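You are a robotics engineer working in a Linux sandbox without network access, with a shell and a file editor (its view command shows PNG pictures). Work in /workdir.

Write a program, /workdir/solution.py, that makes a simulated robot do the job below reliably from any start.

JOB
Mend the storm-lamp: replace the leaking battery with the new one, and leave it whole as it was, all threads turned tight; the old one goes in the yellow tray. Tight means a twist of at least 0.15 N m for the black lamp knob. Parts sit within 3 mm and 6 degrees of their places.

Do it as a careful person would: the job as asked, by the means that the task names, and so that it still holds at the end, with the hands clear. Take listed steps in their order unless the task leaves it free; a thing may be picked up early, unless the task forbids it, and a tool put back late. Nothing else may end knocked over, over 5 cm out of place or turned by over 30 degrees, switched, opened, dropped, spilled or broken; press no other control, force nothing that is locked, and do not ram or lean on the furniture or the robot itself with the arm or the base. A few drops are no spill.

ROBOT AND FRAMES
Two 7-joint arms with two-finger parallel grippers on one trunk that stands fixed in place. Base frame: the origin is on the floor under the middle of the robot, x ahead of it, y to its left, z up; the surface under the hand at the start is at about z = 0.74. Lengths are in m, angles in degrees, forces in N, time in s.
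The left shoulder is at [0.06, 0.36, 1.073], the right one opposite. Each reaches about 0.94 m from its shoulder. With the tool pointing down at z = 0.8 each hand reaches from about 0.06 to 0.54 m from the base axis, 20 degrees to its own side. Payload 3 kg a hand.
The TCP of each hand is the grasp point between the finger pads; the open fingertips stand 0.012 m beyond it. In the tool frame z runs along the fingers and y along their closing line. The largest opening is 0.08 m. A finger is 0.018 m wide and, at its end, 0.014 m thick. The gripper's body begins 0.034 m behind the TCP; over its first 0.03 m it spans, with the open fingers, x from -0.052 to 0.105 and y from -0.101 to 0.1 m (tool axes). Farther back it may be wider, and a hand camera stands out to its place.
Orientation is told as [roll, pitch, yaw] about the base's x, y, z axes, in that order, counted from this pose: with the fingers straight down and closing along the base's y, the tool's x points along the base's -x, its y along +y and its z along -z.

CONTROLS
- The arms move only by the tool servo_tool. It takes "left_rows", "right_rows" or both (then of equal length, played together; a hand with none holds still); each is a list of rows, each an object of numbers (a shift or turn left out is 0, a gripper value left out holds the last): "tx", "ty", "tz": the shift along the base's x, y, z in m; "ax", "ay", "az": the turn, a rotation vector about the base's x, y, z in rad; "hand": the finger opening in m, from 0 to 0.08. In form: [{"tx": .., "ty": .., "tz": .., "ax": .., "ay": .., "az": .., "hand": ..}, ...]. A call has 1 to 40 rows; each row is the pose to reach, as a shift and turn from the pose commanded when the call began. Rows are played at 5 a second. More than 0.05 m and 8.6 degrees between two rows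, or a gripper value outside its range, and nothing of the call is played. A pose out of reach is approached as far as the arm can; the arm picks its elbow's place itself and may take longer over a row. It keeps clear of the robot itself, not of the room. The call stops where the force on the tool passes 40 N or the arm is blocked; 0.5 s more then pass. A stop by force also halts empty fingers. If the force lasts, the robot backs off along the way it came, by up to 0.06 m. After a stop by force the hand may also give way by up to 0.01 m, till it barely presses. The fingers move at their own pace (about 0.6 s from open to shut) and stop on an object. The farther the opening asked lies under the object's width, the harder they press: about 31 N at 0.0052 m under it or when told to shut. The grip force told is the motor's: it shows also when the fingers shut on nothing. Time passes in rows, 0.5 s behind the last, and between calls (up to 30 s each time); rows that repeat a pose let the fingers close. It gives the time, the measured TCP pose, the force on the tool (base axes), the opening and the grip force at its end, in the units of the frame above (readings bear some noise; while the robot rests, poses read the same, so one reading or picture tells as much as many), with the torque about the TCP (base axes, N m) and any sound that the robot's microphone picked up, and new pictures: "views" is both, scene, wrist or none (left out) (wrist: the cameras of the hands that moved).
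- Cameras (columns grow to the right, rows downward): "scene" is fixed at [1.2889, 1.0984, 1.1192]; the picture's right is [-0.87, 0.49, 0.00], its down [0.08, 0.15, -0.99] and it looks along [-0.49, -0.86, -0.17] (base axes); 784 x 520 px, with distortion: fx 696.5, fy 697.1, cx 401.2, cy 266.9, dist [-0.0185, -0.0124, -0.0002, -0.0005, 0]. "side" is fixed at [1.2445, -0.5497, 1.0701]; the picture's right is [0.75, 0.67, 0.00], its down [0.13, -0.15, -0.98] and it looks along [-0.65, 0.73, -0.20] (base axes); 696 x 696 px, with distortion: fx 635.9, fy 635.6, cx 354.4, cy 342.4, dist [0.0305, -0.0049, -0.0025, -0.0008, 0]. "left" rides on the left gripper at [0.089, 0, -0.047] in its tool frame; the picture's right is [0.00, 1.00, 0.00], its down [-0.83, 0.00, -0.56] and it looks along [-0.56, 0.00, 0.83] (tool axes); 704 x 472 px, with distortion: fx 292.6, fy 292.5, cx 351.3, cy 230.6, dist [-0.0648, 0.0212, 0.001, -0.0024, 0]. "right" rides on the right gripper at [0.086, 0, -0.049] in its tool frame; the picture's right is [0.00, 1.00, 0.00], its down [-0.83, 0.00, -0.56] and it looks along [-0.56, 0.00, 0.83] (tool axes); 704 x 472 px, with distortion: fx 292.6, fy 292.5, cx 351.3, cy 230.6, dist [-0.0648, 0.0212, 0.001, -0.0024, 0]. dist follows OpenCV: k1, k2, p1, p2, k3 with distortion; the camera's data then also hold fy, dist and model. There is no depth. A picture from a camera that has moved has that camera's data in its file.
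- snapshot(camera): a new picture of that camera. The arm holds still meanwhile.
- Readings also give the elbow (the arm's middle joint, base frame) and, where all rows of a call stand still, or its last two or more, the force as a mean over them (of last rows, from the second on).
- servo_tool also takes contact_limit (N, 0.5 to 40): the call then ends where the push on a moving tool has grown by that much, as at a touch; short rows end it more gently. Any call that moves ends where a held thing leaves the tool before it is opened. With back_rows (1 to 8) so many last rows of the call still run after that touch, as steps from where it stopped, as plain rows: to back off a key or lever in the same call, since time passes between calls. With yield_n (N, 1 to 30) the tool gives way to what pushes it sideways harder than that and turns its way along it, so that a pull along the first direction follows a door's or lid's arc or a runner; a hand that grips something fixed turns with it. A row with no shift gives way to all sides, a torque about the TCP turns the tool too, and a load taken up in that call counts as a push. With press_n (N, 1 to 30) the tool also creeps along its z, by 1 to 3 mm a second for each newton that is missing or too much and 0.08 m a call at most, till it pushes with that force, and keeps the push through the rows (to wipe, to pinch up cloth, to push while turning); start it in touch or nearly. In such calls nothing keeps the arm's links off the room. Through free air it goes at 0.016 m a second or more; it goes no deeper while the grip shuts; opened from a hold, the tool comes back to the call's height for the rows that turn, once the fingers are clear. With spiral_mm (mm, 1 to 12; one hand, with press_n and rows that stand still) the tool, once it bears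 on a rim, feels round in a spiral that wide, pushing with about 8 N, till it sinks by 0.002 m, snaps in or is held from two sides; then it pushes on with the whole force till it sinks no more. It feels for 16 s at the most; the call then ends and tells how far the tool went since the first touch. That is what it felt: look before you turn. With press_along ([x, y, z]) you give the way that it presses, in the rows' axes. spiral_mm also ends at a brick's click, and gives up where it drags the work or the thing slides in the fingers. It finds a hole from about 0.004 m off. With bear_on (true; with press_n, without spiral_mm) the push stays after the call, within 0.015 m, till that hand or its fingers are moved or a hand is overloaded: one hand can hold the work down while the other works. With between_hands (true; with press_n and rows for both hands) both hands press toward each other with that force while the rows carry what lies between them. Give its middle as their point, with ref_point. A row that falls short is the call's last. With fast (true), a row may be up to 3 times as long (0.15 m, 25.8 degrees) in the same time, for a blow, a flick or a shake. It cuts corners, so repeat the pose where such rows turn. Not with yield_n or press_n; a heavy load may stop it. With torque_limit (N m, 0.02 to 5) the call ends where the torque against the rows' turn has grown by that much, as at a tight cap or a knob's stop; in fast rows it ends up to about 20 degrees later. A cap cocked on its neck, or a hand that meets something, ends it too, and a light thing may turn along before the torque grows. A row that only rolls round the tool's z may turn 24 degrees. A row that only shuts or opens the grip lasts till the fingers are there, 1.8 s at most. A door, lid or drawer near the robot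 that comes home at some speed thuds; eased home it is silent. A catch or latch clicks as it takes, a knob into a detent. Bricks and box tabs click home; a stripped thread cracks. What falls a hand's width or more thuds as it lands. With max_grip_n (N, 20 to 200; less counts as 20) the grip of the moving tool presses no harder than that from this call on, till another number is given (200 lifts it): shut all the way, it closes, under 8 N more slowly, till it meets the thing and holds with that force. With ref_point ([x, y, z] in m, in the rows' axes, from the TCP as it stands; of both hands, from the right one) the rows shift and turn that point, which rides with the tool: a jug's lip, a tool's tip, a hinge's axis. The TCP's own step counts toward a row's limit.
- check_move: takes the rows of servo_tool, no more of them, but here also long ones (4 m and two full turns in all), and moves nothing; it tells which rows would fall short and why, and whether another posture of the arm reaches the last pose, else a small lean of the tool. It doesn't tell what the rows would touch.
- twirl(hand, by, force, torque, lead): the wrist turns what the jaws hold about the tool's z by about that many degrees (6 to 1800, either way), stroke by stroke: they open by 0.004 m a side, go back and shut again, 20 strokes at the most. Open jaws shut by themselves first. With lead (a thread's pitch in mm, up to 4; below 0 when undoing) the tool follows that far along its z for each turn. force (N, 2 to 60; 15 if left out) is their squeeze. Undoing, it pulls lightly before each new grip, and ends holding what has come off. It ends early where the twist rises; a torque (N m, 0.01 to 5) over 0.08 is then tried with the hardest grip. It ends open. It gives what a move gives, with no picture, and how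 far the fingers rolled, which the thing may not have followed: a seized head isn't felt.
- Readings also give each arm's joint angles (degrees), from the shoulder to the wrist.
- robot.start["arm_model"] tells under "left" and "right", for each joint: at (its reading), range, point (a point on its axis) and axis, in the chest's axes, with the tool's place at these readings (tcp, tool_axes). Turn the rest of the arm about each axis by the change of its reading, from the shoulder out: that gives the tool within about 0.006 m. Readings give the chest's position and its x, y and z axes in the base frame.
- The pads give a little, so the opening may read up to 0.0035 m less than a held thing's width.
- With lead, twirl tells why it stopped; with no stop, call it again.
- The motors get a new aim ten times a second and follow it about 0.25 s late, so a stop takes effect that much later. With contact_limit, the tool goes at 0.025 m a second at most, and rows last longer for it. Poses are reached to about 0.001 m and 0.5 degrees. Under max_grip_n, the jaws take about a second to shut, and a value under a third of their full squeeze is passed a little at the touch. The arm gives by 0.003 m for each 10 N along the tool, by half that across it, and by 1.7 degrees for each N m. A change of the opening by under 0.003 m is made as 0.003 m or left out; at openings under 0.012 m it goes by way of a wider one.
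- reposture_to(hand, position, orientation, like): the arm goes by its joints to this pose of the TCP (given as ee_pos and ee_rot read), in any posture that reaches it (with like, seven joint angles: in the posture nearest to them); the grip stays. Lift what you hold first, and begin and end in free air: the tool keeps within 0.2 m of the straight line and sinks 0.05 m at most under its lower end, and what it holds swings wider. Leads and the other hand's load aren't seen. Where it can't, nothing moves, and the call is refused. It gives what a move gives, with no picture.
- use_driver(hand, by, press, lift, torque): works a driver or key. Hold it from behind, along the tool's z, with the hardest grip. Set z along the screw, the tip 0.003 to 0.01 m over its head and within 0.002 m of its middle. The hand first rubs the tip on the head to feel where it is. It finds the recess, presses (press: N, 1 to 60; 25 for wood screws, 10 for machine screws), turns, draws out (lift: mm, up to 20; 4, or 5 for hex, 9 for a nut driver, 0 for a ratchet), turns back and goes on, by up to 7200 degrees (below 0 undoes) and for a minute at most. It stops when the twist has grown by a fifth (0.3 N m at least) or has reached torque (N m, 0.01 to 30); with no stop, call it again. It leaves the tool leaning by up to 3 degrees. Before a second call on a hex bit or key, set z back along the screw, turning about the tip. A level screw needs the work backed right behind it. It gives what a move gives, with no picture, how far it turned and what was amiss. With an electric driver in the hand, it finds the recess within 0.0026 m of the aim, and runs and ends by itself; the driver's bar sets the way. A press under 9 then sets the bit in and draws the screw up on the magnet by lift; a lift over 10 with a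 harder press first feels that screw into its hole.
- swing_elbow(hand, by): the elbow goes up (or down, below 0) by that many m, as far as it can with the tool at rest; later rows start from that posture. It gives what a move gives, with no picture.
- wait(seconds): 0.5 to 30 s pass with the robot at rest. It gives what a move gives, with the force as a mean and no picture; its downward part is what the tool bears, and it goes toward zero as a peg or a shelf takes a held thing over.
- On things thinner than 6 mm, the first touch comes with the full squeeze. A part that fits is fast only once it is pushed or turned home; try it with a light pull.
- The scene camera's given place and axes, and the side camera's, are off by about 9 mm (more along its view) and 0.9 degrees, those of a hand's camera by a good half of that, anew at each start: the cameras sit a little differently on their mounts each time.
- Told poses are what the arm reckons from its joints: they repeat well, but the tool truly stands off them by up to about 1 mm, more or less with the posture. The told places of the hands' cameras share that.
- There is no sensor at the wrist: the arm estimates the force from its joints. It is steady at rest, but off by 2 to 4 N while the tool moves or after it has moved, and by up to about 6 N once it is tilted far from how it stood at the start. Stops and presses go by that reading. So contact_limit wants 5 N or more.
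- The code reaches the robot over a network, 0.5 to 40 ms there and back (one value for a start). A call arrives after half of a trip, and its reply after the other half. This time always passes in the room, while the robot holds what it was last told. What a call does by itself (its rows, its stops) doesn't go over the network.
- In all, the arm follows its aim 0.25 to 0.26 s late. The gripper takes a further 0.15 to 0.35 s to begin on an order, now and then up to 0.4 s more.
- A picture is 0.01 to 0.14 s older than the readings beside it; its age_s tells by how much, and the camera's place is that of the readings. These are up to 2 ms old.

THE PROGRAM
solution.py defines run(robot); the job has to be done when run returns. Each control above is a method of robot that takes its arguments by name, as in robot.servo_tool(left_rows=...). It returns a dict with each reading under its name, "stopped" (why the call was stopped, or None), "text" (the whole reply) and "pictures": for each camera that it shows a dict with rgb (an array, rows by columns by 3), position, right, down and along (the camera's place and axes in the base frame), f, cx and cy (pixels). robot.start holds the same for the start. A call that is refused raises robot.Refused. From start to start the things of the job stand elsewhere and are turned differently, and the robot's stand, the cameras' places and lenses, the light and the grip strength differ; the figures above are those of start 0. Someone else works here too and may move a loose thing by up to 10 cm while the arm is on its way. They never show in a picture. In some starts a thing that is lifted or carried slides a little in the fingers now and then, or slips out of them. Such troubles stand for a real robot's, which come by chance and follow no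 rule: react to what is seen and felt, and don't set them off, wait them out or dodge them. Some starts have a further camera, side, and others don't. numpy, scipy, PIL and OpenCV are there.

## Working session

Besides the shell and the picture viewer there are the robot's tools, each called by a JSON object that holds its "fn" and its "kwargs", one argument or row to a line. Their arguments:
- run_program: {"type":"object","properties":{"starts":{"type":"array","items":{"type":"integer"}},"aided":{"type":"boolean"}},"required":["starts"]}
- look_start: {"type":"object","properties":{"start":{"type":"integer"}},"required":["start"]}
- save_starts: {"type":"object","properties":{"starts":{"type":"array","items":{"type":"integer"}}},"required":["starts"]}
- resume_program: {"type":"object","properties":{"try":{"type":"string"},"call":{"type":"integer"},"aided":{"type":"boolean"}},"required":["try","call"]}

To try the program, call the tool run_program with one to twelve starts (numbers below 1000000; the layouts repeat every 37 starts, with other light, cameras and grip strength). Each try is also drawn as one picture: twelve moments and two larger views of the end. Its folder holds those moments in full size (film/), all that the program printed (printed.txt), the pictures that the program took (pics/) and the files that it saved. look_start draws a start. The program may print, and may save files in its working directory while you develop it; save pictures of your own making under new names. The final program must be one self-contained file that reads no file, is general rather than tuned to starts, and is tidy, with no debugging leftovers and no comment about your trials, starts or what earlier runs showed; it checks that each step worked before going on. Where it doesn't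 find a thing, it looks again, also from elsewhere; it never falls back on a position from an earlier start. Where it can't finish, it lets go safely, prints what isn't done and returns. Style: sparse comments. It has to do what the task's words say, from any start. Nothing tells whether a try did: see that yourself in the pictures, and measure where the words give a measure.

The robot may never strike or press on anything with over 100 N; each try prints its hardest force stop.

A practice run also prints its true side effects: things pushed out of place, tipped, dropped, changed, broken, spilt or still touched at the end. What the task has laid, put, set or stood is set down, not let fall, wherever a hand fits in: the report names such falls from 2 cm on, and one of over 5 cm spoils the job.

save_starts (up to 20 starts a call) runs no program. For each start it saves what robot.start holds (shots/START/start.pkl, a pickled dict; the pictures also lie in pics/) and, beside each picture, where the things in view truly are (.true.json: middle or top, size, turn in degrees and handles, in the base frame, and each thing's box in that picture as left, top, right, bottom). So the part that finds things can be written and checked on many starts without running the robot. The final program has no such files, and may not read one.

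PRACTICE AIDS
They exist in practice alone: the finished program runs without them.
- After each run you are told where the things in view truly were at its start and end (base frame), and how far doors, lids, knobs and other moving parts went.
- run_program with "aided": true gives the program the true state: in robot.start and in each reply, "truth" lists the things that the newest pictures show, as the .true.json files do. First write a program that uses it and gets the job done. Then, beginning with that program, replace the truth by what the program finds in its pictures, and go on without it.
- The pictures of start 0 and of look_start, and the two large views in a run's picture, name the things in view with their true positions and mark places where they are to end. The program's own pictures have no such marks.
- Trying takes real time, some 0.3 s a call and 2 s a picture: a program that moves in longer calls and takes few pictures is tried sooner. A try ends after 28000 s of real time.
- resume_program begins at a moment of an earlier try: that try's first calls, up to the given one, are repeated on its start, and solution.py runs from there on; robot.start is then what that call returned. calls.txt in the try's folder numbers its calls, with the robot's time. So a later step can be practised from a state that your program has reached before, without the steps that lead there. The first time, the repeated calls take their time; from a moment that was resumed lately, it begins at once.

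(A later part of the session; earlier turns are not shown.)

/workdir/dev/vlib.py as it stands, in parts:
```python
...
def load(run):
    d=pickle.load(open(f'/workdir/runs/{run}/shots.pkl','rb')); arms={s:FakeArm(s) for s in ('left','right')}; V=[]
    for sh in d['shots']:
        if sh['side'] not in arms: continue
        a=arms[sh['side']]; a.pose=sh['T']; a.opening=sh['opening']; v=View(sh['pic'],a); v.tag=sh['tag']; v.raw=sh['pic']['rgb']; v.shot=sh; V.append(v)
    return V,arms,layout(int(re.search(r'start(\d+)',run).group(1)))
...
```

```bash
cd /workdir && cat src/30_arm.py src/40_vision.py
```

```text
# ---------------------------------------------------------------- arms

UPPER_ARM = np.array([0.0825, 0, 0.316])
FOREARM = np.array([-0.0825, 0, 0.384])
WRIST = np.array([-0.088, 0, 0.207])
LIMITS = np.array([[-164, 164], [-99, 99], [-164, 164], [28, 170], [-164, 164], [-33, 155], [-209, 119]], float)

# Collision spheres (x, y, z, radius): on the upper arm, at the elbow, on the forearm, at the wrist, on the hand.
LINK_SPHERES = [np.array(s, float) for s in (
    [(0, 0, 0.2, 0.065), (0.03, 0, 0.26, 0.07)],
    [(0, -0.055, 0, 0.062), (0, 0.055, 0, 0.062), (-0.045, 0, 0.04, 0.07)],
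    [(0, 0, -0.3, 0.065), (0, 0, -0.25, 0.063), (0, 0, -0.2, 0.055), (0, 0.04, -0.17, 0.04),
     (0, 0.065, -0.125, 0.035), (0, 0.08, -0.08, 0.035), (0, 0.075, -0.04, 0.045), (0, 0.07, 0, 0.058),
     (0, 0, 0, 0.058)],
    [(-0.045, 0, 0, 0.055), (-0.088, 0, -0.02, 0.055), (-0.088, 0, 0.04, 0.05), (-0.088, 0, 0.08, 0.058)])]
HAND_SPHERES = np.array(
    [(0, y, z, 0.028) for y in (-0.076, -0.04, 0, 0.04, 0.076) for z in (-0.06, -0.082)]
    + [(0.096, 0, -0.065, 0.021), (0.06, 0, -0.08, 0.012), (-0.038, 0, -0.063, 0.022), (-0.038, 0, -0.085, 0.022)])


class Kinematics:
    def __init__(self, side, chest):
        left = side == "left"
        self.shoulder = np.asarray(chest) + [0.06, 0.36 if left else -0.36, 0]
        self.signs = np.array([-1, 1, -1, 1, -1, 1, -1.0]) if left else np.ones(7)

    def chain(self, q):
        """The links' orientations, and the places of elbow, wrist and TCP."""
        q = q * self.signs
        F = list(itertools.accumulate((rot(axis, q[..., i]) for i, axis in enumerate("zyzyzyz")), np.matmul))
        elbow = self.shoulder + F[2] @ UPPER_ARM
        wrist = elbow + F[3] @ FOREARM
        return F, elbow, wrist, wrist + F[5] @ WRIST

    def solve(self, T, step=5.0):
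        """All postures that reach T, sampled along the last joint."""
        q7 = np.arange(LIMITS[6, 0] + 6, LIMITS[6, 1] - 5, step) * self.signs[6]
        R6 = T[:3, :3] @ rot("z", -q7)
        v = T[:3, 3] - R6 @ WRIST - self.shoulder
        bend = (np.sum(v * v, -1) - UPPER_ARM @ UPPER_ARM - FOREARM @ FOREARM) / (2 * norm(UPPER_ARM) * norm(FOREARM))
        q4 = np.degrees(np.arccos(np.clip(bend, -1, 1)) + np.arctan2(UPPER_ARM[0], UPPER_ARM[2])
                        - np.arctan2(FOREARM[0], FOREARM[2]))
        v4 = FOREARM + rot("y", -q4) @ UPPER_ARM
        v6 = np.einsum("nji,nj->ni", R6, v)
        ratio = v4[:, 2] / np.hypot(v6[:, 0], v6[:, 2])
        found = []
        for branch in (1, -1):
            q6 = np.degrees(branch * np.arccos(np.clip(ratio, -1, 1)) - np.arctan2(v6[:, 0], v6[:, 2]))
            q6 = (q6 + 90) % 360 - 90
            v5 = np.einsum("nij,nj->ni", rot("y", q6), v6)
            q5 = wrap(np.degrees(np.arctan2(v4[:, 1], v4[:, 0]) - np.arctan2(v5[:, 1], v5[:, 0])))
            M = R6 @ rot("y", -q6) @ rot("z", -q5) @ rot("y", -q4)
            flip = np.where(M[:, 0, 2] >= 0, 1.0, -1.0)
            q1 = np.degrees(np.arctan2(flip * M[:, 1, 2], flip * M[:, 0, 2]))
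            q2 = flip * np.degrees(np.arccos(np.clip(M[:, 2, 2], -1, 1)))
            q3 = np.degrees(np.arctan2(flip * M[:, 2, 1], -flip * M[:, 2, 0]))
            q = np.stack([q1, q2, q3, q4, q5, q6, q7], -1) * self.signs
            found.append(q[(bend < 1) & (abs(ratio) < 1) & (self.slack(q) > 5)])
        return np.concatenate(found)

    def follow(self, q, T):
        """Where the servo, which moves the joints as little as it can, takes postures q; and which get there."""
        for _ in range(3):
            F, elbow, wrist, tcp = self.chain(q)
            axes = np.stack([F[i][..., 1 if i % 2 else 2] for i in range(7)], 1) * self.signs[:, None]
            pivots = np.stack([self.shoulder + 0 * tcp] * 3 + [elbow, wrist, wrist, tcp], 1)
            J = np.concatenate([np.cross(axes, tcp[:, None] - pivots), axes], -1)
            miss = np.hstack([T[:3, 3] - tcp, rotvec(T[:3, :3] @ F[6].swapaxes(1, 2))])
            q = q + np.degrees(J @ np.linalg.solve(J.swapaxes(1, 2) @ J + 1e-6 * np.eye(6), miss[..., None]))[..., 0]
        return q, norm(miss) < 0.002

    @staticmethod
    def slack(q):
        return np.minimum(q - LIMITS[:, 0], LIMITS[:, 1] - q).min(-1)

    def spheres(self, q):
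        F, elbow, wrist, _ = self.chain(q)
        links = zip((self.shoulder, elbow, wrist, wrist), F[2:6], LINK_SPHERES)
        centres = [np.expand_dims(origin, -2) + s[:, :3] @ R.swapaxes(-1, -2) for origin, R, s in links]
        return np.concatenate(centres, -2), np.concatenate(LINK_SPHERES)[:, 3]


class Arm:
    LEAST_GAP = 0.004

    def __init__(self, robot, side, world):
        self.robot, self.side, self.world = robot, side, world
        self.kin = Kinematics(side, robot.start["chest position"])
        self.outward = 1 if side == "left" else -1
        self.mount, self.doubt = np.eye(4), 0.006
        self.held = None
        self.read(robot.start)

    def read(self, reply):
        R = Rotation.from_euler("xyz", reply[self.side + "_ee_rot"], degrees=True).as_matrix() @ DOWN
        self.pose = pose(reply[self.side + "_ee_pos"], R)
        self.q = np.array(reply[self.side + "_joint angles"], float)
        self.opening = reply[self.side + "_opening"]
        self.force = np.array(reply[self.side + "_force"])
        self.torque = np.array(reply[self.side + "_wrist_torque"])
        if self.held:
            self.held.pose = self.pose @ self.in_hand
            if self.opening < self.held_width - 0.006:
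                body, self.held = self.held, None
                raise Dropped(f"the {body.name} slipped out of the fingers")
        return reply["stopped"]

    # ---- clearance

    def hand_spheres(self, opening=None):
        half = (self.opening if opening is None else opening) / 2
        fingers = [(0, side * (half + y), z, r) for side in (1, -1)
                   for y, z, r in ((0.007, 0.002, 0.011), (0.012, -0.018, 0.016))]
        spheres = np.vstack([HAND_SPHERES, fingers])
        if self.held:
            load = apply(self.in_hand, self.held.shape.skin)
            spheres = np.vstack([spheres, np.column_stack([load, np.full(len(load), 0.003)])])
        return spheres

    def hand_gap(self, T, skip=(), opening=None):
        spheres = self.hand_spheres(opening)
        return np.min(self.world.distance(apply(T, spheres[:, :3]), skip) - spheres[:, 3])

    def link_gap(self, q):
        centres, radii = self.kin.spheres(q)
        return np.min(self.world.distance(centres) - radii, -1) - 0.005

    def risk(self, q, hand_gap, least=LEAST_GAP):
        """How poor postures q are: near things, near a joint's limit or with a low elbow."""
        gap = np.minimum(self.link_gap(q), hand_gap)
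        slack = self.kin.slack(q)
        cost = (np.exp(-np.maximum(gap, -0.05) / 0.012) + 0.6 * np.exp(-np.maximum(slack, 0) / 7)
                + 6 * np.maximum(1.3 - self.kin.chain(q)[1][..., 2], 0) ** 2)
        return np.where((gap > least) & (slack > 4), cost, np.inf)

    def rate(self, line, skip=(), opening=None):
        """The postures at line[0], and for each its worst risk as the servo runs along the line."""
        if not len(self.kin.solve(line[-1], 10)):
            return np.zeros((0, 7)), np.zeros(0)
        start = q = self.kin.solve(line[0])
        worst = self.risk(q, self.hand_gap(line[0], opening=opening))
        for A, B in zip(line, line[1:]):
            for T in between(A, B, 0.04, 25):
                fine = np.isfinite(worst)
                start, q, worst = start[fine], q[fine], worst[fine]
                if len(q):
                    q, reached = self.kin.follow(q, T)
                    worst = np.maximum(worst, np.where(reached, self.risk(q, self.hand_gap(T, skip, opening)), np.inf))
        fine = np.isfinite(worst)
        return start[fine], worst[fine]

    def cost(self, line, skip=(), opening=None):
        return self.rate(line, skip, opening)[1].min(initial=np.inf)

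    # ---- moves through free air

    def corridors(self, goal):
        """Candidate tool paths to the goal, the plainest first."""
        start, shortest = self.pose, wrap(heading(goal) - heading(self.pose))
        top = max(start[2, 3], goal[2, 3])
        across = unit(np.cross(UP, goal[:3, 3] - start[:3, 3] + 1e-6))
        detours = sorted(itertools.product((0, 0.03, 0.07, 0.12, 0.18, 0.25, 0.32), (0, 0.05, 0.12), (0, 0.12, -0.12)),
                         key=lambda d: d[0] + 1.5 * d[1] + abs(d[2]))
        for rise, pull, swerve in detours:
            if rise and top + rise > 1.25:
                continue
            a, b = (shifted(T, (top + rise - T[2, 3]) * UP + swerve * across
                            + pull * unit((self.kin.shoulder - T[:3, 3]) * [1, 1, 0])) for T in (start, goal))
            for turn in (shortest, shortest - np.copysign(360, shortest)):
                path = between(start, a, 0.035, 12) + between(a, b, 0.035, 12, turn) + between(b, goal, 0.035, 12)
                yield path, 0.3 * (rise + pull + abs(swerve))

    def thread(self, path, ends, end_risk, least):
        """The cheapest run of postures along a tool path that ends in one of the given postures."""
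        gaps = []
        for T in path[:-1]:
            gaps.append(self.hand_gap(T))
            if gaps[-1] <= least:
                return np.inf, None
        layers, total, worst = [(self.q[None], None)], np.zeros(1), np.zeros(1)
        for i, T in enumerate(path):
            last = i == len(path) - 1
            q = ends if last else self.kin.solve(T)
            if not len(q):
                return np.inf, None
            risk = end_risk if last else self.risk(q, gaps[i], least)
            before = layers[-1][0]
            jump = (np.abs(q[:, None] - before) * [0.15, 1, 0.15, 1, 0.7, 1, 1]).max(-1)
            jump += 200 * norm(self.kin.chain(q)[1][:, None] - self.kin.chain(before)[1])
            cost = total + np.where(jump < 45, (jump / 60) ** 2, np.inf)
            link = cost.argmin(1)
            total, worst = cost.min(1) + risk * (12 if last else 1), np.maximum(worst[link], risk)
            if not np.isfinite(total).any():
                return np.inf, None
            layers.append((q, link))
        index = total.argmin()
        score, postures = worst[index], []
        for q, link in layers[:0:-1]:
            postures.insert(0, q[index])
            index = link[index]
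        return score, postures

    def passable(self, a, b, gap):
        """Whether the joints may go straight from posture a to b."""
        t = np.linspace(0, 1, 3 + int(np.abs(b - a).max() / 4))[:, None]
        q = a + t * (b - a)
        F, _, _, tcp = self.kin.chain(q)
        spheres = self.hand_spheres()
        centres = tcp[:, None] + spheres[:, :3] @ F[6].swapaxes(1, 2)
        sway = norm(F[6][:, 2] - (F[6][0, 2] + t * (F[6][-1, 2] - F[6][0, 2]))).max()
        stray = norm(tcp - (tcp[0] + t * (tcp[-1] - tcp[0]))).max()
        return (stray < 0.04 and (sway < 0.1 or not self.held)
                and min(np.min(self.world.distance(centres) - spheres[:, 3]), self.link_gap(q).min()) > gap)

    def travel(self, line, skip=(), opening=None):
        """Go to line[0], in a posture from which the servo can run along the rest of the line."""
        ends, end_risk = self.rate(line, skip, opening)
        if not len(ends):
            raise Trouble(f"the {self.side} arm can't reach {line[-1][:3, 3].round(2)}")
        gap_now = min(self.hand_gap(self.pose), self.link_gap(self.q))
        good = max(end_risk.min(), np.exp(-max(gap_now, 0) / 0.012)) + 0.12
        best = (np.inf, None, None)
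        for tried, (path, extra) in enumerate(self.corridors(line[0])):
            score, postures = self.thread(path, ends, end_risk, min(self.LEAST_GAP, gap_now - 0.003))
            if score + extra < best[0]:
                best = (score + extra, path, postures)
            if best[0] < good + extra + 0.005 * tried:
                break
        _, path, postures = best
        if path is None:
            raise Trouble(f"the {self.side} arm finds no clear way to {line[0][:3, 3].round(2)}")
        gaps = [gap_now] + [min(self.hand_gap(T), self.link_gap(q)) for T, q in zip(path, postures)]
        done = 0
        while done < len(path):
            reach = next((k for k in range(len(path), done + 1, -1)
                          if self.passable(self.q, postures[k - 1], min(0.035, min(gaps[done:k + 1]) - 0.004))), done + 1)
            self.reposture(path[reach - 1], postures[reach - 1])
            done = reach

    def reposture(self, T, q):
        angles = Rotation.from_matrix(T[:3, :3] @ DOWN).as_euler("xyz", degrees=True)
        try:
            stopped = self.read(self.robot.reposture_to(hand=self.side, position=T[:3, 3].tolist(),
                                                        orientation=angles.tolist(), like=q.tolist()))
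        except self.robot.Refused:
            stopped = self.glide(T)
        if apart(self.pose, T) > 0.012:
            raise Trouble(f"the {self.side} arm was held up on its way ({stopped})")

    def rest(self):
        self.travel([pose((0.42, 0.44 * self.outward, 1.2), tool(0))])

    # ---- straight moves

    def servo(self, rows, **options):
        return self.read(self.robot.servo_tool(**{self.side + "_rows": rows}, **options))

    def glide(self, target, step=0.025, **options):
        rows = [np.r_[T[:3, 3] - self.pose[:3, 3], rotvec(T[:3, :3] @ self.pose[:3, :3].T)]
                for T in between(self.pose, target, max(step, apart(self.pose, target) / 39), 8)]
        return self.servo([dict(zip(("tx", "ty", "tz", "ax", "ay", "az"), row.tolist())) for row in rows], **options)

    def set_fingers(self, opening, **options):
        self.servo([{"hand": float(np.clip(opening, 0, 0.08))}] * 2, **options)


# ---------------------------------------------------------------- vision

def ramp(value, low, high):
    return np.clip((value - low) / (high - low), 0, 1)


def likeness(rgb, colour, light):
    """How well colours fit a thing's colour, from 0 to 1; light is the table's brightness."""
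    r, g, b = np.moveaxis(rgb, -1, 0)
    total = r + g + b + 0.04
    hue = (g - b) / np.maximum(r - b, 1e-3)
    if colour == "red":
        return ramp((r - g) / total, 0.09, 0.16) * ramp(hue, 0.36, 0.24)
    if colour == "blue":
        return ramp((b - r) / total, 0.1, 0.2)
    if colour == "yellow":
        return ramp((g - b) / total, 0.14, 0.22) * ramp(hue, 0.58, 0.68)
    if colour == "dark":
        return ramp(total / (3 * light), 0.62, 0.45) * ramp(np.ptp(rgb, axis=-1) / total, 0.2, 0.12)
    return np.ones_like(r)


FINGER = [ConvexHull(p).equations for p in (
    block(0.009, 0.007, -0.009, 0.012, y=0.007),
    np.vstack([block(0.009, 0.005, -0.009, -0.004, y=0.011), block(0.011, 0.009, -0.04, -0.034, y=0.024)]))]


class View:
    """A picture from a hand's camera."""

    def __init__(self, picture, arm):
        self.arm, self.tool, self.opening = arm, arm.pose, arm.opening
        self.rgb = cv2.GaussianBlur(np.asarray(picture["rgb"], np.float32) / 255, (0, 0), 0.6)
        self.told = pose(picture["position"], rotmat(rotvec(np.array([picture[k] for k in ("right", "down", "along")]).T)))
        self.focal = np.array([picture["f"], picture.get("fy", picture["f"])])
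        self.centre = np.array([picture["cx"], picture["cy"]])
        self.lens = picture.get("dist", [0] * 5)
        self.light = np.percentile(self.rgb[::8, ::8].mean(-1), 75)

    @property
    def camera(self):
        return self.told @ self.arm.mount

    def project(self, points):
        """Pixels of the points, and which of them lie in the picture."""
        c = apply(inverse(self.camera), points)
        x, y = np.moveaxis(np.clip(c[..., :2] / np.maximum(c[..., 2:], 1e-6), -2, 2), -1, 0)
        k1, k2, p1, p2, k3 = self.lens
        r2 = x * x + y * y
        gain = 1 + r2 * (k1 + r2 * (k2 + r2 * k3))
        uv = np.stack([x * gain + 2 * p1 * x * y + p2 * (r2 + 2 * x * x),
                       y * gain + 2 * p2 * x * y + p1 * (r2 + 2 * y * y)], -1) * self.focal + self.centre
        size = np.array(self.rgb.shape[1::-1])
        return uv, (c[..., 2] > 0.02) & (r2 < 2.6) & np.all((uv > 4) & (uv < size - 5), -1)

    def sample(self, uv, image=None):
        image = self.rgb if image is None else image
        return cv2.remap(image, uv.astype(np.float32), None, cv2.INTER_LINEAR, borderMode=cv2.BORDER_REPLICATE)

    def clear(self, points, bodies, own=None):
        """Which points neither the fingers nor the bodies hide."""
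        eye = self.camera[:3, 3]
        hidden = np.zeros(points.shape[:-1], bool)
        in_tool, eye_in_tool = apply(inverse(self.tool), points), apply(inverse(self.tool), eye)
        for side, planes in itertools.product((1, -1), FINGER):
            p, e = (v * [1, side, 1] - [0, self.opening / 2, 0] for v in (in_tool, eye_in_tool))
            hidden |= blocked(planes, p, e, self.arm.doubt)
        for body in bodies:
            if body is not own or body.name != "globe":
                for planes in body.shape.planes:
                    hidden |= blocked(planes, body.local(points), body.local(eye), -0.0004 if body is own else 0.0007)
        return ~hidden

    def edges(self, body, others, reach):
        """For the body's visible edge points: their place, and the picture's edges within reach pixels across them."""
        eye = self.camera[:3, 3]
        points, along, inner = body.shape.outline(body.local(eye), 5 * norm(eye - body.pose[:3, 3]) / self.focal[0])
        points, along, inner = apply(body.pose, points), along @ body.pose[:3, :3].T, apply(body.pose, inner)
        uv, inside = self.project(points)
        keep = inside & self.clear(points, [body] + others, body)
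        if not keep.any():
            return None
        points, along, inner, uv = points[keep], along[keep], inner[keep], uv[keep]
        tangent = unit(self.project(points + 1e-4 * along)[0] - uv)
        normal = tangent[:, ::-1] * [1, -1]
        normal *= np.sign(np.sum(normal * (uv - self.project(points + 0.02 * (inner - points))[0]), -1) + 1e-12)[:, None]
        steps = np.arange(-reach - 4, reach + 5)
        line = uv[:, None] + steps[:, None] * normal[:, None]
        colours = np.mean([self.sample(line + k * tangent[:, None]) for k in (-1.6, 0, 1.6)], 0)
        slope = norm(colours[:, 2:] - colours[:, :-2]) / 2
        before, here, after = slope[:, 2:-4], slope[:, 3:-3], slope[:, 4:-2]
        place = steps[4:-4] + 0.5 * (before - after) / np.minimum(before - 2 * here + after, -1e-6)
        fits = likeness(colours, body.shape.colour, self.light)[:, 1:-7]
        weight = ((here > before) & (here >= after)) * here ** 2 / (here ** 2 + 0.02 ** 2) * (0.25 + 0.75 * fits)
        c = apply(inverse(self.camera), points)
        pull = np.column_stack([normal, -np.sum(normal * c[:, :2], -1) / c[:, 2]]) * self.focal[0] / c[:, 2:]
        return points, c, pull, np.clip(place, -reach - 1, reach + 1), weight


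def twist(vector, about=np.zeros(3)):
    R = rotmat(vector[3:])
    return pose(about - R @ about + vector[:3], R)


def fit(bodies, views, scene, freedom, reach=14, axes=np.eye(3), calibrate=False):
    """Move the bodies as one till their edges lie on those in the views; tell how many points match, and their share.

    freedom: how far they may shift (m) along the axes and turn (degrees) about them.
    calibrate: also correct the mount of the views' camera.
    """
    arm = views[0].arm
    spread = np.r_[freedom[:3], np.radians(freedom[3:]), np.repeat([0.004, 0.008], 3) * calibrate]
    total = np.r_[np.zeros(6), arm.mount[:3, 3], rotvec(arm.mount[:3, :3])] / np.where(spread > 0, spread, np.inf)
    scene = [b for b in scene if b.name not in [own.name for own in bodies]] + bodies
    match = np.zeros(0)
    for span in sorted({reach, max(reach * 2 // 3, 3), max(reach // 3, 3), 3}, reverse=True) + [2]:
        middle = apply(bodies[0].pose, bodies[0].shape.height / 2 * UP)
        rows = []
        for view, body in itertools.product(views, bodies):
            found = view.edges(body, [b for b in scene if b is not body], span)
            if found:
                points, c, pull, place, weight = found
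                world_pull = pull @ view.camera[:3, :3].T
                rows.append((np.hstack([world_pull @ axes, np.cross(points - middle, world_pull) @ axes,
                                        -pull, -np.cross(c, pull)]) * spread, place, weight))
        if not rows:
            return 0.0, 0.0
        J, place, weight = (np.vstack(column) for column in zip(*rows))
        step = np.zeros(12)
        for width in np.geomspace(max(span / 2, 1), max(span / 4, 0.8), 8):
            vote = weight * np.exp(-0.5 * ((place - (J @ step)[:, None]) / width) ** 2)
            match = vote.sum(1)
            aim = (vote * place).sum(1) / np.maximum(match, 1e-9)
            trust = match / (match + 0.25) / (1.5 + 0.5 * width) ** 2
            step = np.linalg.solve(J.T @ (J * trust[:, None]) + np.eye(12), J.T @ (trust * aim) - total)
        total += step
        move = step * spread
        for body in bodies:
            body.pose = twist(np.r_[axes @ move[:3], axes @ move[3:6]], middle) @ body.pose
        arm.mount = arm.mount @ twist(move[6:])
    match = np.minimum(match / 0.6, 1)
    return match.sum(), match.mean()


def candidates(name, views, scene, low, high, cell, foot=TABLE, count=4):
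    """Likely upright poses of a thing between two corners, from its level edges in views laid flat at their heights."""
    shape = SHAPES[name]
    pad = int(shape.radius / cell) + 2
    xs, ys = (np.arange(a - pad * cell, b + (pad + 1) * cell, cell) for a, b in zip(low, high))
    points, along, _ = shape.outline(10 * UP, 1.5 * cell)
    level = np.any([abs(points[:, 2] - z) < 1e-4 for z in shape.marks], 0) & (abs(along[:, 2]) < 0.01)
    points, along = points[level], along[level]
    fields = {}
    for z in shape.marks:
        plane = np.stack(np.meshgrid(xs, ys, [foot + z], indexing="ij"), -1)[:, :, 0]
        field = np.zeros(plane.shape[:2], complex)
        for view in views:
            image = likeness(view.rgb, shape.colour, view.light) * 0.3 if shape.colour else view.rgb
            blur = 0.5 * cell * view.focal[0] / max(view.camera[2, 3] - foot - z, 0.08)
            uv, inside = view.project(plane)
            flat = np.atleast_3d(view.sample(uv, cv2.GaussianBlur(image.astype(np.float32), (0, 0), blur)))
            slope = np.gradient(flat, axis=0) + 1j * np.gradient(flat, axis=1)
            clear = view.clear(plane[::3, ::3], scene).repeat(3, 0).repeat(3, 1)[:len(xs), :len(ys)]
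            field += inside * clear * (slope ** 2).sum(-1) / ((abs(slope) ** 2).sum(-1) + 0.025 ** 2)
        fields[z] = ndimage.gaussian_filter(field, 0.8)
    yaws = [0] if shape.rims else np.arange(0, 360 if name == "leaflet" else 180, np.clip(90 * cell / shape.radius, 3, 12))
    scores = np.zeros((len(yaws), len(xs) - 2 * pad, len(ys) - 2 * pad))
    for score, yaw in zip(scores, yaws):
        for p, t in zip(points @ rot("z", yaw).T, along @ rot("z", yaw).T):
            i, j = pad + np.round(p[:2] / cell).astype(int)
            field = fields[min(shape.marks, key=lambda z: abs(z - p[2]))]
            score -= (field[i:i + score.shape[0], j:j + score.shape[1]] * (t[0] - 1j * t[1]) ** 2).real
    peaks = np.argwhere((scores == ndimage.maximum_filter(scores, 5, mode=("wrap", "nearest", "nearest"))) & (scores > 0))
    peaks = peaks[np.argsort(-scores[tuple(peaks.T)])[:count]]
    return [upright(xs[i + pad], ys[j + pad], yaws[k], foot) for k, i, j in peaks]
```

```bash
cd /workdir && cat build.sh dev/vlib.py dev/v1.py dev/v2.py dev/h_survey.py dev/db.py dev/sm.py dev/f1.py dev/ba.py; ls runs all
```

```text
#!/bin/sh
cd /workdir; cat src/*.py "$@" > solution.py
import sys,pickle,glob,re,time,os; sys.path[:0]=['/workdir','/workdir/dev']
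src=''.join(open(f).read() for f in sorted(glob.glob('/workdir/src/*.py'))); exec(compile(src,'src','exec'))
from db import layout
np.set_printoptions(precision=2,suppress=True,linewidth=200)
class FakeArm:
    def __init__(s,side): s.side=side; s.mount=np.eye(4); s.doubt=0.006
def load(run):
    d=pickle.load(open(f'/workdir/runs/{run}/shots.pkl','rb')); arms={s:FakeArm(s) for s in ('left','right')}; V=[]
    for sh in d['shots']:
        if sh['side'] not in arms: continue
        a=arms[sh['side']]; a.pose=sh['T']; a.opening=sh['opening']; v=View(sh['pic'],a); v.tag=sh['tag']; v.raw=sh['pic']['rgb']; v.shot=sh; V.append(v)
    return V,arms,layout(int(re.search(r'start(\d+)',run).group(1)))
def lamp(T,names=('housing','globe','hood','knob')): return [Body('base',T)]+[Body(n,raised(T,SEATS[n])) for n in names]
def overlay(v,bodies,scene=(),scale=2,crop=None,gamma=0.7,fingers=False):
    im=(255*(v.raw[...,::-1]/255.)**gamma).astype(np.uint8); im=cv2.resize(im,None,fx=scale,fy=scale,interpolation=cv2.INTER_CUBIC); allp=[]
    if fingers:
        u,w=np.meshgrid(np.arange(0,704,4.),np.arange(0,472,4.)); n=cv2.undistortPoints(np.stack([u,w],-1).reshape(-1,1,2),np.array([[v.focal[0],0,v.centre[0]],[0,v.focal[1],v.centre[1]],[0,0,1]]),np.array(v.lens))[:,0]
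        P=apply(v.camera,np.column_stack([n,np.ones(len(n))])*0.3); h=~v.clear(P,[])
        for a,b in zip(u.ravel()[h],w.ravel()[h]): cv2.circle(im,(int(a*scale),int(b*scale)),1,(255,200,0),-1)
    for b in bodies:
        f=v.edges(b,[o for o in list(bodies)+list(scene) if o is not b],2)
        if not f: continue
        uv=v.project(f[0])[0]; m=(f[4]*np.exp(-0.5*(f[3]/0.8)**2)).sum(1); allp.append(uv)
        for p,k in zip(uv,m): cv2.circle(im,tuple(int(x) for x in ((p+0.5)*scale-0.5)*16),int(16*max(1,scale/2.5)),(0,255,0) if k>0.3 else (255,0,255),-1,cv2.LINE_AA,4)
    if crop:
        if allp:
            p=np.vstack(allp); c=(p.min(0)+p.max(0))/2*scale; h=max(np.ptp(p,axis=0).max()*scale/2*1.2,40)
        else: c=np.array([352,236])*scale; h=236*scale
        M=np.array([[crop/2/h,0,crop/2-c[0]*crop/2/h],[0,crop/2/h,crop/2-c[1]*crop/2/h]]); im=cv2.warpAffine(im,M,(crop,crop))
    return im
def sheet(ims,cols,out='/workdir/dev/m.png'):
    ims=list(ims)
    while len(ims)%cols: ims.append(np.zeros_like(ims[0]))
    cv2.imwrite(out,np.vstack([np.hstack(ims[i:i+cols]) for i in range(0,len(ims),cols)]))
RUNS=sorted(os.path.basename(os.path.dirname(f)) for f in glob.glob('/workdir/runs/01[89]_*/shots.pkl'))
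NAMES={'storm lamp base':'base','red lamp housing':'housing','frosted lamp globe':'globe','red lamp hood':'hood','black lamp knob':'knob','leaking battery':'old battery','new battery':'new battery','yellow tray':'tray','storm lamp leaflet':'leaflet'}
def old7(names,arm=None):
    arm=arm or FakeArm('right'); V=[]
    for n in names:
        d=pickle.load(open(f'/workdir/dev/all/{n}.pkl','rb')); st=d['state']
        arm.pose=pose(st['right_ee_pos'],Rotation.from_euler('xyz',st['right_ee_rot'],degrees=True).as_matrix()@DOWN); arm.opening=st['right_opening']
        v=View(d['pic'],arm); v.raw=d['pic']['rgb']; v.tag=n; v.truth={NAMES[t['name']]:t for t in d['truth'] if t['name'] in NAMES}; V.append(v)
    return V,arm
def true_body(n,t): return Body(n,upright(t['centre'][0],t['centre'][1],t['yaw'],t['foot_top_z'][0]))
from vlib import *
for run in RUNS:
    V,arms,th=load(run); S=[v for v in V if v.tag!='calib']; t0=time.time()
    c=np.array(th['storm lamp base']['centre'][:2])
    C=candidates('hood',S,[],(0.35,-0.6),(1.05,0.7),0.005,TABLE+SEATS['hood'],3); res=[]
    for T in C:
        B=lamp(raised(T,-SEATS['hood'])); q=fit(B,S,[],(.02,.02,0,0,0,0),8); res.append((q,B))
    t1=time.time()
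    print(run,'lamp',[(((B[0].xy-c)*1000).round(),round(q[0]),round(q[1],2)) for q,B in res],round(t1-t0,1))
    L=max(res,key=lambda r:r[0][0])[1]
    C=candidates('leaflet',S,L,(0.3,-0.5),(1.15,0.6),0.008,count=4); res=[]
    for T in C:
        B=[Body('leaflet',T)]; q=fit(B,S,L,(.02,.02,0,0,0,5),12); res.append((q,B))
    lf=th['storm lamp leaflet']
    print('    leaf',[(((B[0].xy-lf['centre'][:2])*1000).round(),round(wrap(heading(B[0].pose)-lf['yaw']),1),round(q[0]),round(q[1],2)) for q,B in res],round(time.time()-t1,1))
from vlib import *
ims=[]
for run in RUNS:
    V,arms,th=load(run); K=[v for v in V if v.tag=='calib']; a=K[0].arm
    c=np.array(th['storm lamp base']['centre'][:2]); L=lamp(upright(*(c+[0.003,-0.003]))); t0=time.time()
    S=[v for v in V if v.arm is a]
    q=fit(L,S,[],(.02,.02,0,0,0,0),24,calibrate=True); a.doubt=0.002
    q=fit(L,S,[],(.02,.02,0,0,0,0),5,calibrate=True); t=time.time()-t0
    one=[]
    for v in K:
        M=lamp(L[0].pose.copy()); qq=fit(M,[v],[],(.02,.02,0,0,0,0),6); one.append((M[0].xy-c)*1000)
    print(run,'err',(L[0].xy-c)*1000,'mount',a.mount[:3,3]*1000,np.degrees(rotvec(a.mount[:3,:3])),np.round(q,2),round(t,1),'single',np.round(one,1).tolist())
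    if run in('018_start5','019_start137'): ims+=[overlay(K[i],L,crop=480,scale=3) for i in (0,1,2)]+[overlay(K[3],L,crop=None,scale=1,fingers=True)[:,112:592][np.r_[0:472,[471]*8]]]
sheet(ims,4)

import pickle
def run(robot):
    world=World(); arms={s:Arm(robot,s,world) for s in ('left','right')}
    truth={t['name']:t for t in robot.start['truth']}
    shots=[]
    def snap(arm,tag):
        r=robot.snapshot(camera=arm.side); pic=dict(r['pictures'][arm.side])
        truth.update({t['name']:t for t in r['truth']})
        shots.append(dict(tag=tag,side=arm.side,pic=pic,T=arm.pose.copy(),opening=arm.opening))
    for s,p in robot.start['pictures'].items():
        shots.append(dict(tag='start',side=s,pic=dict(p),T=arms[s].pose.copy() if s in arms else None,opening=0.08))
    for a in arms.values():
        a.glide(raised(a.pose,max(0.002,1.15-a.pose[2,3])),0.045)
    first=sorted(arms.values(),key=lambda a:abs(a.pose[1,3]))
    first[1].rest()
    for a in first:
        o=a.outward
        for T in (pose((0.66,0.1*o,1.17),tool(-20*o,5)),pose((0.70,0.42*o,1.17),tool(-40*o,15))):
            a.travel([T]); snap(a,'survey')
        a.rest(); snap(a,'rest')
    c=truth['storm lamp base']['centre']; world.floor=TABLE
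    world.bodies['base']=Body('base',upright(c[0],c[1]))
    for n,z in (('housing',.026),('globe',.068),('hood',.136),('knob',.171)): world.bodies[n]=Body(n,upright(c[0],c[1],0,TABLE+z))
    lf=truth.get('storm lamp leaflet',dict(centre=[c[0]+0.27,c[1]],yaw=-90)); world.bodies['leaflet']=Body('leaflet',upright(*lf['centre'][:2],lf['yaw']))
    a=arms['left' if c[1]>-0.03 else 'right']; o=a.outward
    for yaw,lean,dz,dx in ((90*o,38,0.07,0.0),(60*o,15,0.09,0.04),(-30*o,0,0.05,0),(-120*o,0,0.05,0),(-200*o,10,0.08,-0.03),(60*o,0,0.04,0)):
        R=tool(yaw,lean); T=pose(np.array([c[0],c[1],0.936+dz])-dx*rot('z',yaw)[:,0],R)
        try: a.travel([T]); snap(a,'calib')
        except Trouble as e: print('skip',yaw,lean,e)
    pickle.dump(dict(shots=shots,truth=truth),open('shots.pkl','wb'))
import json,glob,pickle,re,os
def build():
    D={}
    for s in range(40):
        for f in glob.glob(f'/workdir/shots/{s}/pics/*.true.json'):
            for t in json.load(open(f))['things']: D.setdefault(s%37,{})[t['name']]=t
    for f in glob.glob('/workdir/runs/01[89]_*/shots.pkl'):
        s=int(re.search(r'start(\d+)',f).group(1))%37
        for n,t in pickle.load(open(f,'rb'))['truth'].items(): D[s].setdefault(n,t)
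    def put(s,n,x,y,yaw): D[s].setdefault(n,dict(centre=[x,y,0],yaw=yaw))
    put(7,'storm lamp leaflet',.99,-.221,-78);put(23,'storm lamp leaflet',.974,-.076,-103);put(29,'storm lamp leaflet',1.005,-.077,-85)
    put(0,'battery board',.79,.397,95);put(3,'battery board',.773,.48,106);put(11,'battery board',.803,.54,101);put(19,'battery board',.828,.509,91);put(34,'battery board',.83,.534,123)
    json.dump(D,open('/workdir/dev/layouts.json','w'))
def layout(s): return json.load(open('/workdir/dev/layouts.json'))[str(s%37)]
if __name__=='__main__': build()
import sys,cv2,numpy as np,pickle
# out cols scale rundir [indices]
out=sys.argv[1]; cols=int(sys.argv[2]); scale=float(sys.argv[3]); S=pickle.load(open(sys.argv[4]+'/shots.pkl','rb'))['shots']
idx=[int(i) for i in sys.argv[5:]] or range(len(S)); ims=[]
for i in idx:
    im=cv2.resize(np.ascontiguousarray(S[i]['pic']['rgb'][...,::-1]),(int(704*scale),int(472*scale)),interpolation=cv2.INTER_AREA)
    cv2.putText(im,f"{i} {S[i]['tag']} {S[i]['side']}",(3,14),0,0.5,(0,255,0),1); ims.append(im)
while len(ims)%cols: ims.append(np.zeros_like(ims[0]))
cv2.imwrite(out,np.vstack([np.hstack(ims[i:i+cols]) for i in range(0,len(ims),cols)]))
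import sys,pickle,time; sys.path[:0]=['.','dev']
from solution import *
from db import layout
class R: start=pickle.load(open('shots/0/start.pkl','rb'))
def ch(c): return ' ' if not np.isfinite(c) else str(min(9,int(c*10)))
for s in range(37):
    th=layout(s); w=World(); w.floor=TABLE; c=th['storm lamp base']['centre']; side='left' if c[1]>-0.03 else 'right'
    a=Arm(R,side,w); o=a.outward
    lf=th.get('storm lamp leaflet',dict(centre=[1.0,c[1]],yaw=-90)); w.bodies['leaflet']=Body('leaflet',upright(*lf['centre'][:2],lf['yaw']))
    L=upright(c[0],c[1]); az=np.arange(-180,180,15)*o
    kn=''.join(ch(a.cost([L@pose((0,0,.215),tool(y))]+[L@pose((0,0,.188),tool(y+d)) for d in (0,90,180,270)],('table',),0.05)) for y in ([-210,-195,-180,-165] if o>0 else [-90,-75,-60,-45]))
    hd=min(a.cost([L@pose((0,0,.228),tool(y)),L@pose((0,0,.17),tool(y))],(),0.05) for y in az)
    ho=''.join(ch(a.cost([L@pose((0,0,.29),tool(y,38)),L@pose((0,0,.119),tool(y,38))],(),0.05)) for y in az)
    ba=''.join(ch(a.cost([L@pose((0,0,0),rot('z',y))@pose((x,0,z),tool(180,-35)) for x,z in ((.085,.09),(.027,.075),(.027,.052))],('table',),0.06)) for y in az)
    b=th['new battery']; B=upright(*b['centre'][:2],b['yaw'],b['centre'][2]-.017)
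    for n,z in (('base',0),('housing',.026),('globe',.068),('hood',.136),('knob',.171)): w.bodies[n]=Body(n,raised(L,z))
    res=sorted((a.cost([raised(B@pose((0,0,.024),tool(y,l)),0.05),B@pose((0,0,.024),tool(y,l))],('table',),0.06)+abs(l)/300,y,l) for y in (0,90,180,270) for l in (0,15,-15,30,-30,45))
    t=th['scrap']; Tt=upright(*t['top'][:2],t['yaw'],.744); a2=Arm(R,'right' if o>0 else 'left',w)
    tr=min((a2.cost([raised(Tt@pose((0,0,.024),tool(y,l)),0.05),Tt@pose((0,0,.024),tool(y,l))],('table',),0.06)+abs(l)/300,y,l) for y in (0,90,180,270) for l in (0,15,-15,30,-30,45))
    print(f"{s:2d} {c[0]:.2f},{c[1]:5.2f} y{th['storm lamp base']['yaw']*o:4.0f} kn[{kn}] hd {hd:.2f} ho[{ho[:12]}:{ho[12:18]}:{ho[18:]}] ba[{ba[:12]}:{ba[12:18]}:{ba[18:]}] new {res[0][0]:.2f} l{res[0][2]} d{norm(B[:2,3]-a.kin.shoulder[:2]):.2f} tray {tr[0]:.2f} l{tr[2]} d{norm(Tt[:2,3]-a2.kin.shoulder[:2]):.2f}")
from vlib import *
import copy
P=dict(rb0=.058,rb1=.057,zb1=.02,rb2=.054,rod=.003,rh0=.054,rh1=.0515,zh1=.045,rh2=.048,zh2=.048,rc=.025,zc=.048,col=.012,zcol=.1,bore=.00375,
       rg0=.027,rg1=.029,zg1=.075,rgi=.0275,rr=.046,zr0=.007,zr1=.010,boss=.015,zboss=.035,hb=.00375,rs=.008,zk0=.011,rk0=.013,rk1=.013,zk1=.023)
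if os.path.exists('P.pkl'): P.update(pickle.load(open('P.pkl','rb')))
D={'base':('dark',[('rb0',0),('rb1','zb1'),('rb2',.026),('rod',.026),('rod',.182)],[('rb0',0),('rb1','zb1')]),
   'housing':('red',[('rh0',0),('rh1','zh1'),('rh2','zh2'),('col','zh2'),('col','zcol')],[('rh0',0),('rh1','zh1'),('rh2','zh2'),('rc','zc'),('col','zcol'),('bore','zcol')]),
   'globe':(None,[('rg0',0),('rg1','zg1')],[('rg0',0),('rg1','zg1'),('rgi','zg1')]),
   'hood':('red',[('rr','zr0'),('rr','zr1'),('boss',.02),('boss','zboss')],[('rr','zr0'),('rr','zr1'),('boss','zboss'),('hb','zboss')]),
   'knob':('dark',[('rs',0),('rs','zk0'),('rk0','zk0'),('rk1','zk1')],[('rs',0),('rk0','zk0'),('rk1','zk1')])}
val=lambda p:tuple(P.get(x,x) for x in p)
def rebuild():
    for n,(c,pr,rims) in D.items(): SHAPES[n]=Shape(c,[val(p) for p in pr],[val(p) for p in rims],marks=SHAPES[n].marks)
rebuild(); names=list(P); groups=[]; arms=[]
for run in RUNS:
    V,A,th=load(run); a=[v for v in V if v.tag=='calib'][0].arm; c=th['storm lamp base']['centre']; a.doubt=0.004
    groups.append((lamp(upright(c[0],c[1])),[v for v in V if v.arm is a and v.tag=='calib'],[])); arms.append(a)
a7=FakeArm('right'); arms.append(a7)
def g7(views,parts):
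    V,_=old7(views,a7); t=V[0].truth; B=[true_body(n,t[n]) for n in parts]; groups.append((B,V,[true_body(n,x) for n,x in t.items() if n not in parts]))
g7(['003_a0','003_a1','003_a2'],['base','housing','globe','hood','knob']); g7(['006_b1','006_b2','006_b3','006_b4'],['base','housing','globe','hood'])
g7(['006_b7','006_b8','006_b9','008_c0','008_c1','008_c2'],['base','housing','globe']); g7(['008_c5','008_c6','008_c7','008_globe_above','008_globe_low'],['base','housing'])
R=['009_d0','009_d1','009_d2','009_d3','009_d4','009_housing_above','009_housing_put','011_f0','011_f1']
for n in ('base','housing','globe','hood','knob'): g7(R+dict(globe=['008_globe_above','008_globe_put'],hood=['006_hood_above','006_hood_put','008_c2','008_c7'],knob=['006_knob_above','006_knob_put','006_hood_put','006_hood_above']).get(n,[]),[n])
NP=len(P); N=NP+6*len(arms)+2*len(groups); tot=np.zeros(N)
sp=np.r_[np.full(NP,0.002),np.tile(np.repeat([0.003,0.005],3),len(arms)),np.full(2*len(groups),0.002)]
first=not os.path.exists('P.pkl')
for span in (14,10,8,6,4,3,3,2,2,2):
    rows=[]; tags=[]
    for gi,(B,V,scene) in enumerate(groups):
        for v in V:
            ai=NP+6*arms.index(v.arm)
            for b in B:
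                c,pr,rims=D[b.name]; full=SHAPES[b.name]
                for el in [(r,) for r in rims]+[(p,q) for p,q in zip(pr,pr[1:]) if (val(p),val(q)) in full.walls]:
                    s=copy.copy(full); s.rims=[val(el[0])] if len(el)==1 else []; s.walls=[] if len(el)==1 else [(val(el[0]),val(el[1]))]; b.shape=s
                    try: f=v.edges(b,[o for o in B+scene if o is not b],span)
                    except ValueError: f=None
                    b.shape=full
                    if not f or len(f)<5: continue
                    pts,cc,pull,place,w=f; wp=pull@v.camera[:3,:3].T; loc=b.local(pts); rad=unit((loc*[1,1,0])@b.pose[:3,:3].T)
                    J=np.zeros((len(pts),N),np.float32); dr=(wp*rad).sum(1)
                    if len(el)==1:
                        for k,d in zip(el[0],(dr,wp[:,2])):
                            if k in P: J[:,names.index(k)]+=d
                    else:
                        t=(loc[:,2]-val(el[0])[1])/(val(el[1])[1]-val(el[0])[1]); J[:,names.index(el[0][0])]+=dr*(1-t); J[:,names.index(el[1][0])]+=dr*t
                    J[:,ai:ai+3]=-pull; J[:,ai+3:ai+6]=-np.cross(cc,pull); o=NP+6*len(arms)+2*gi; J[:,o:o+2]=wp[:,:2]
                    rows.append((J*sp,place,w)); tags+=[str(el)]*len(pts)
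    J,place,weight=(np.vstack(c) for c in zip(*rows)); step=np.zeros(N)
    for width in np.geomspace(max(span/2,1),max(span/4,0.8),6):
        vote=weight*np.exp(-0.5*((place-(J@step)[:,None])/width)**2); match=vote.sum(1); aim=(vote*place).sum(1)/np.maximum(match,1e-9); trust=match/(match+0.25)/(1.5+0.5*width)**2
        step=np.linalg.solve(J.T@(J*trust[:,None])+np.eye(N),J.T@(trust*aim)-tot)
    tot+=step; mv=step*sp
    for i,k in enumerate(names): P[k]+=mv[i]
    rebuild()
    for i,a in enumerate(arms): a.mount=a.mount@twist(mv[NP+6*i:NP+6*i+6])
    for gi,(B,V,scene) in enumerate(groups):
        o=NP+6*len(arms)+2*gi
        for b in B+scene: b.shape=SHAPES[b.name]
        for b in B: b.pose=shifted(b.pose,np.r_[mv[o:o+2],0])
print({k:round(float(v)*1000,2) for k,v in P.items()}); pickle.dump(P,open('P.pkl','wb')); tags=np.array(tags)
print({t:(int((tags==t).sum()),round(float(np.minimum(match[tags==t]/0.6,1).mean()),2)) for t in dict.fromkeys(tags)})
for a in arms: print(a.mount[:3,3]*1000,np.degrees(rotvec(a.mount[:3,:3])))
print((tot*sp)[NP+6*len(arms):].reshape(-1,2).round(4).T*1000); pickle.dump(a7.mount,open('m7.pkl','wb'))
pick=[(0,0),(0,2),(12,2),(13,2),(15,3),(16,6),(17,-1),(18,-3),(19,-3),(19,-2),(14,1),(15,7)]
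sheet([overlay(groups[g][1][i],groups[g][0],groups[g][2],crop=480,scale=3,gamma=0.6) for g,i in pick],4)
runs:
003_start7
004_start7
005_start7
006_start7
007_start7
008_start7
009_start7
010_start7
011_start7
012_start7
013_start7
014_start7
015_start7
016_start7
017_start7
018_start5
018_start7
019_start111
019_start114
019_start118
019_start122
019_start124
019_start130
019_start134
019_start137
019_start140
019_start145ls: cannot access 'all': No such file or directory
```

View /workdir/start0/pics/000_scene.png

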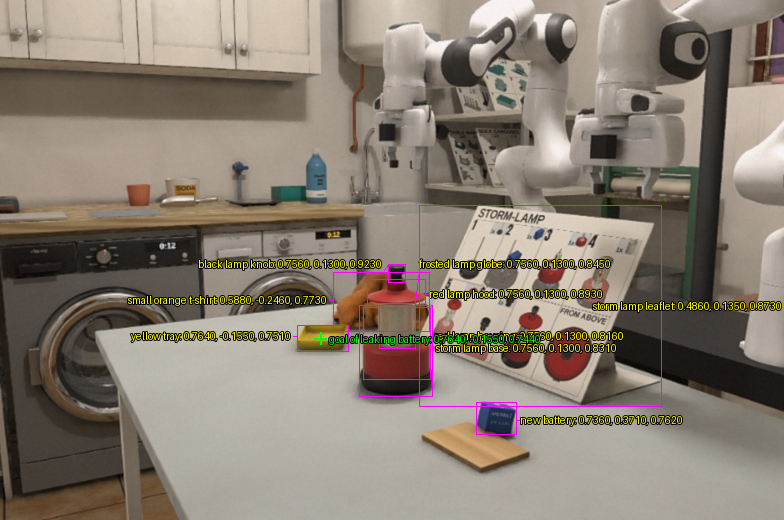

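```bash
cd /workdir && python dev/sm.py dev/m.png 4 0.68 runs/019_start111 && python dev/sm.py dev/m2.png 4 0.68 runs/018_start5; python - <<'E'
import pickle
S=pickle.load(open('/workdir/runs/019_start111/shots.pkl','rb'))
print([(s['tag'],s['side']) for s in S['shots']])
for k,v in S['truth'].items(): print(k,v)
E
```

```text
[('start', 'scene'), ('start', 'right'), ('start', 'left'), ('start', 'side'), ('survey', 'right'), ('survey', 'right'), ('rest', 'right'), ('survey', 'left'), ('survey', 'left'), ('rest', 'left'), ('calib', 'left'), ('calib', 'left'), ('calib', 'left'), ('calib', 'left'), ('calib', 'left'), ('calib', 'left')]
storm lamp base {'name': 'storm lamp base', 'centre': [0.756, 0.13, 0.831], 'size': [0.118, 0.118, 0.182], 'yaw': 61.0, 'tilt': 0, 'foot_top_z': [0.74, 0.922]}
new battery {'name': 'new battery', 'centre': [0.736, 0.371, 0.762], 'size': [0.026, 0.04, 0.034], 'yaw': 80.0, 'tilt': 14, 'foot_top_z': [0.74, 0.784]}
red lamp housing {'name': 'red lamp housing', 'centre': [0.756, 0.13, 0.816], 'size': [0.11, 0.11, 0.1], 'yaw': 61.0, 'tilt': 0, 'foot_top_z': [0.766, 0.866]}
frosted lamp globe {'name': 'frosted lamp globe', 'centre': [0.756, 0.13, 0.845], 'size': [0.058, 0.058, 0.075], 'yaw': 61.0, 'tilt': 0, 'foot_top_z': [0.808, 0.883]}
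red lamp hood {'name': 'red lamp hood', 'centre': [0.756, 0.13, 0.893], 'size': [0.094, 0.094, 0.035], 'yaw': 61.0, 'tilt': 0, 'foot_top_z': [0.876, 0.911]}
black lamp knob {'name': 'black lamp knob', 'centre': [0.756, 0.13, 0.923], 'size': [0.028, 0.028, 0.025], 'yaw': 61.0, 'tilt': 0, 'foot_top_z': [0.911, 0.936]}
scrap {'name': 'scrap', 'top': [0.764, -0.155, 0.744], 'size': [0.114, 0.084], 'yaw': 61.0}
small orange t-shirt {'name': 'small orange t-shirt', 'centre': [0.588, -0.246, 0.773], 'corners': [[0.554, -0.133, 0.746], [0.496, -0.235, 0.762], [0.626, -0.337, 0.747], [0.685, -0.234, 0.752]], 'top_z': 0.852, 'own_corners': [[0.653, -0.24, 0.741], [0.605, -0.244, 0.741], [0.555, -0.146, 0.741], [0.642, -0.319, 0.741]], 'lies_open': 0.19, 'neck': [0.508, -0.233, 0.742]}
yellow tray {'name': 'yellow tray', 'centre': [0.764, -0.155, 0.751], 'size': [0.12, 0.09, 0.022], 'yaw': 61.0, 'tilt': 0, 'foot_top_z': [0.74, 0.762]}
storm lamp leaflet {'name': 'storm lamp leaflet', 'centre': [0.486, 0.135, 0.873], 'size': [0.42, 0.193, 0.265], 'yaw': 95.0, 'tilt': 0, 'foot_top_z': [0.74, 1.005]}
battery board {'name': 'battery board', 'centre': [0.79, 0.397, 0.744], 'size': [0.12, 0.08, 0.008], 'yaw': 95.0, 'tilt': 0, 'foot_top_z': [0.74, 0.748]}
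```

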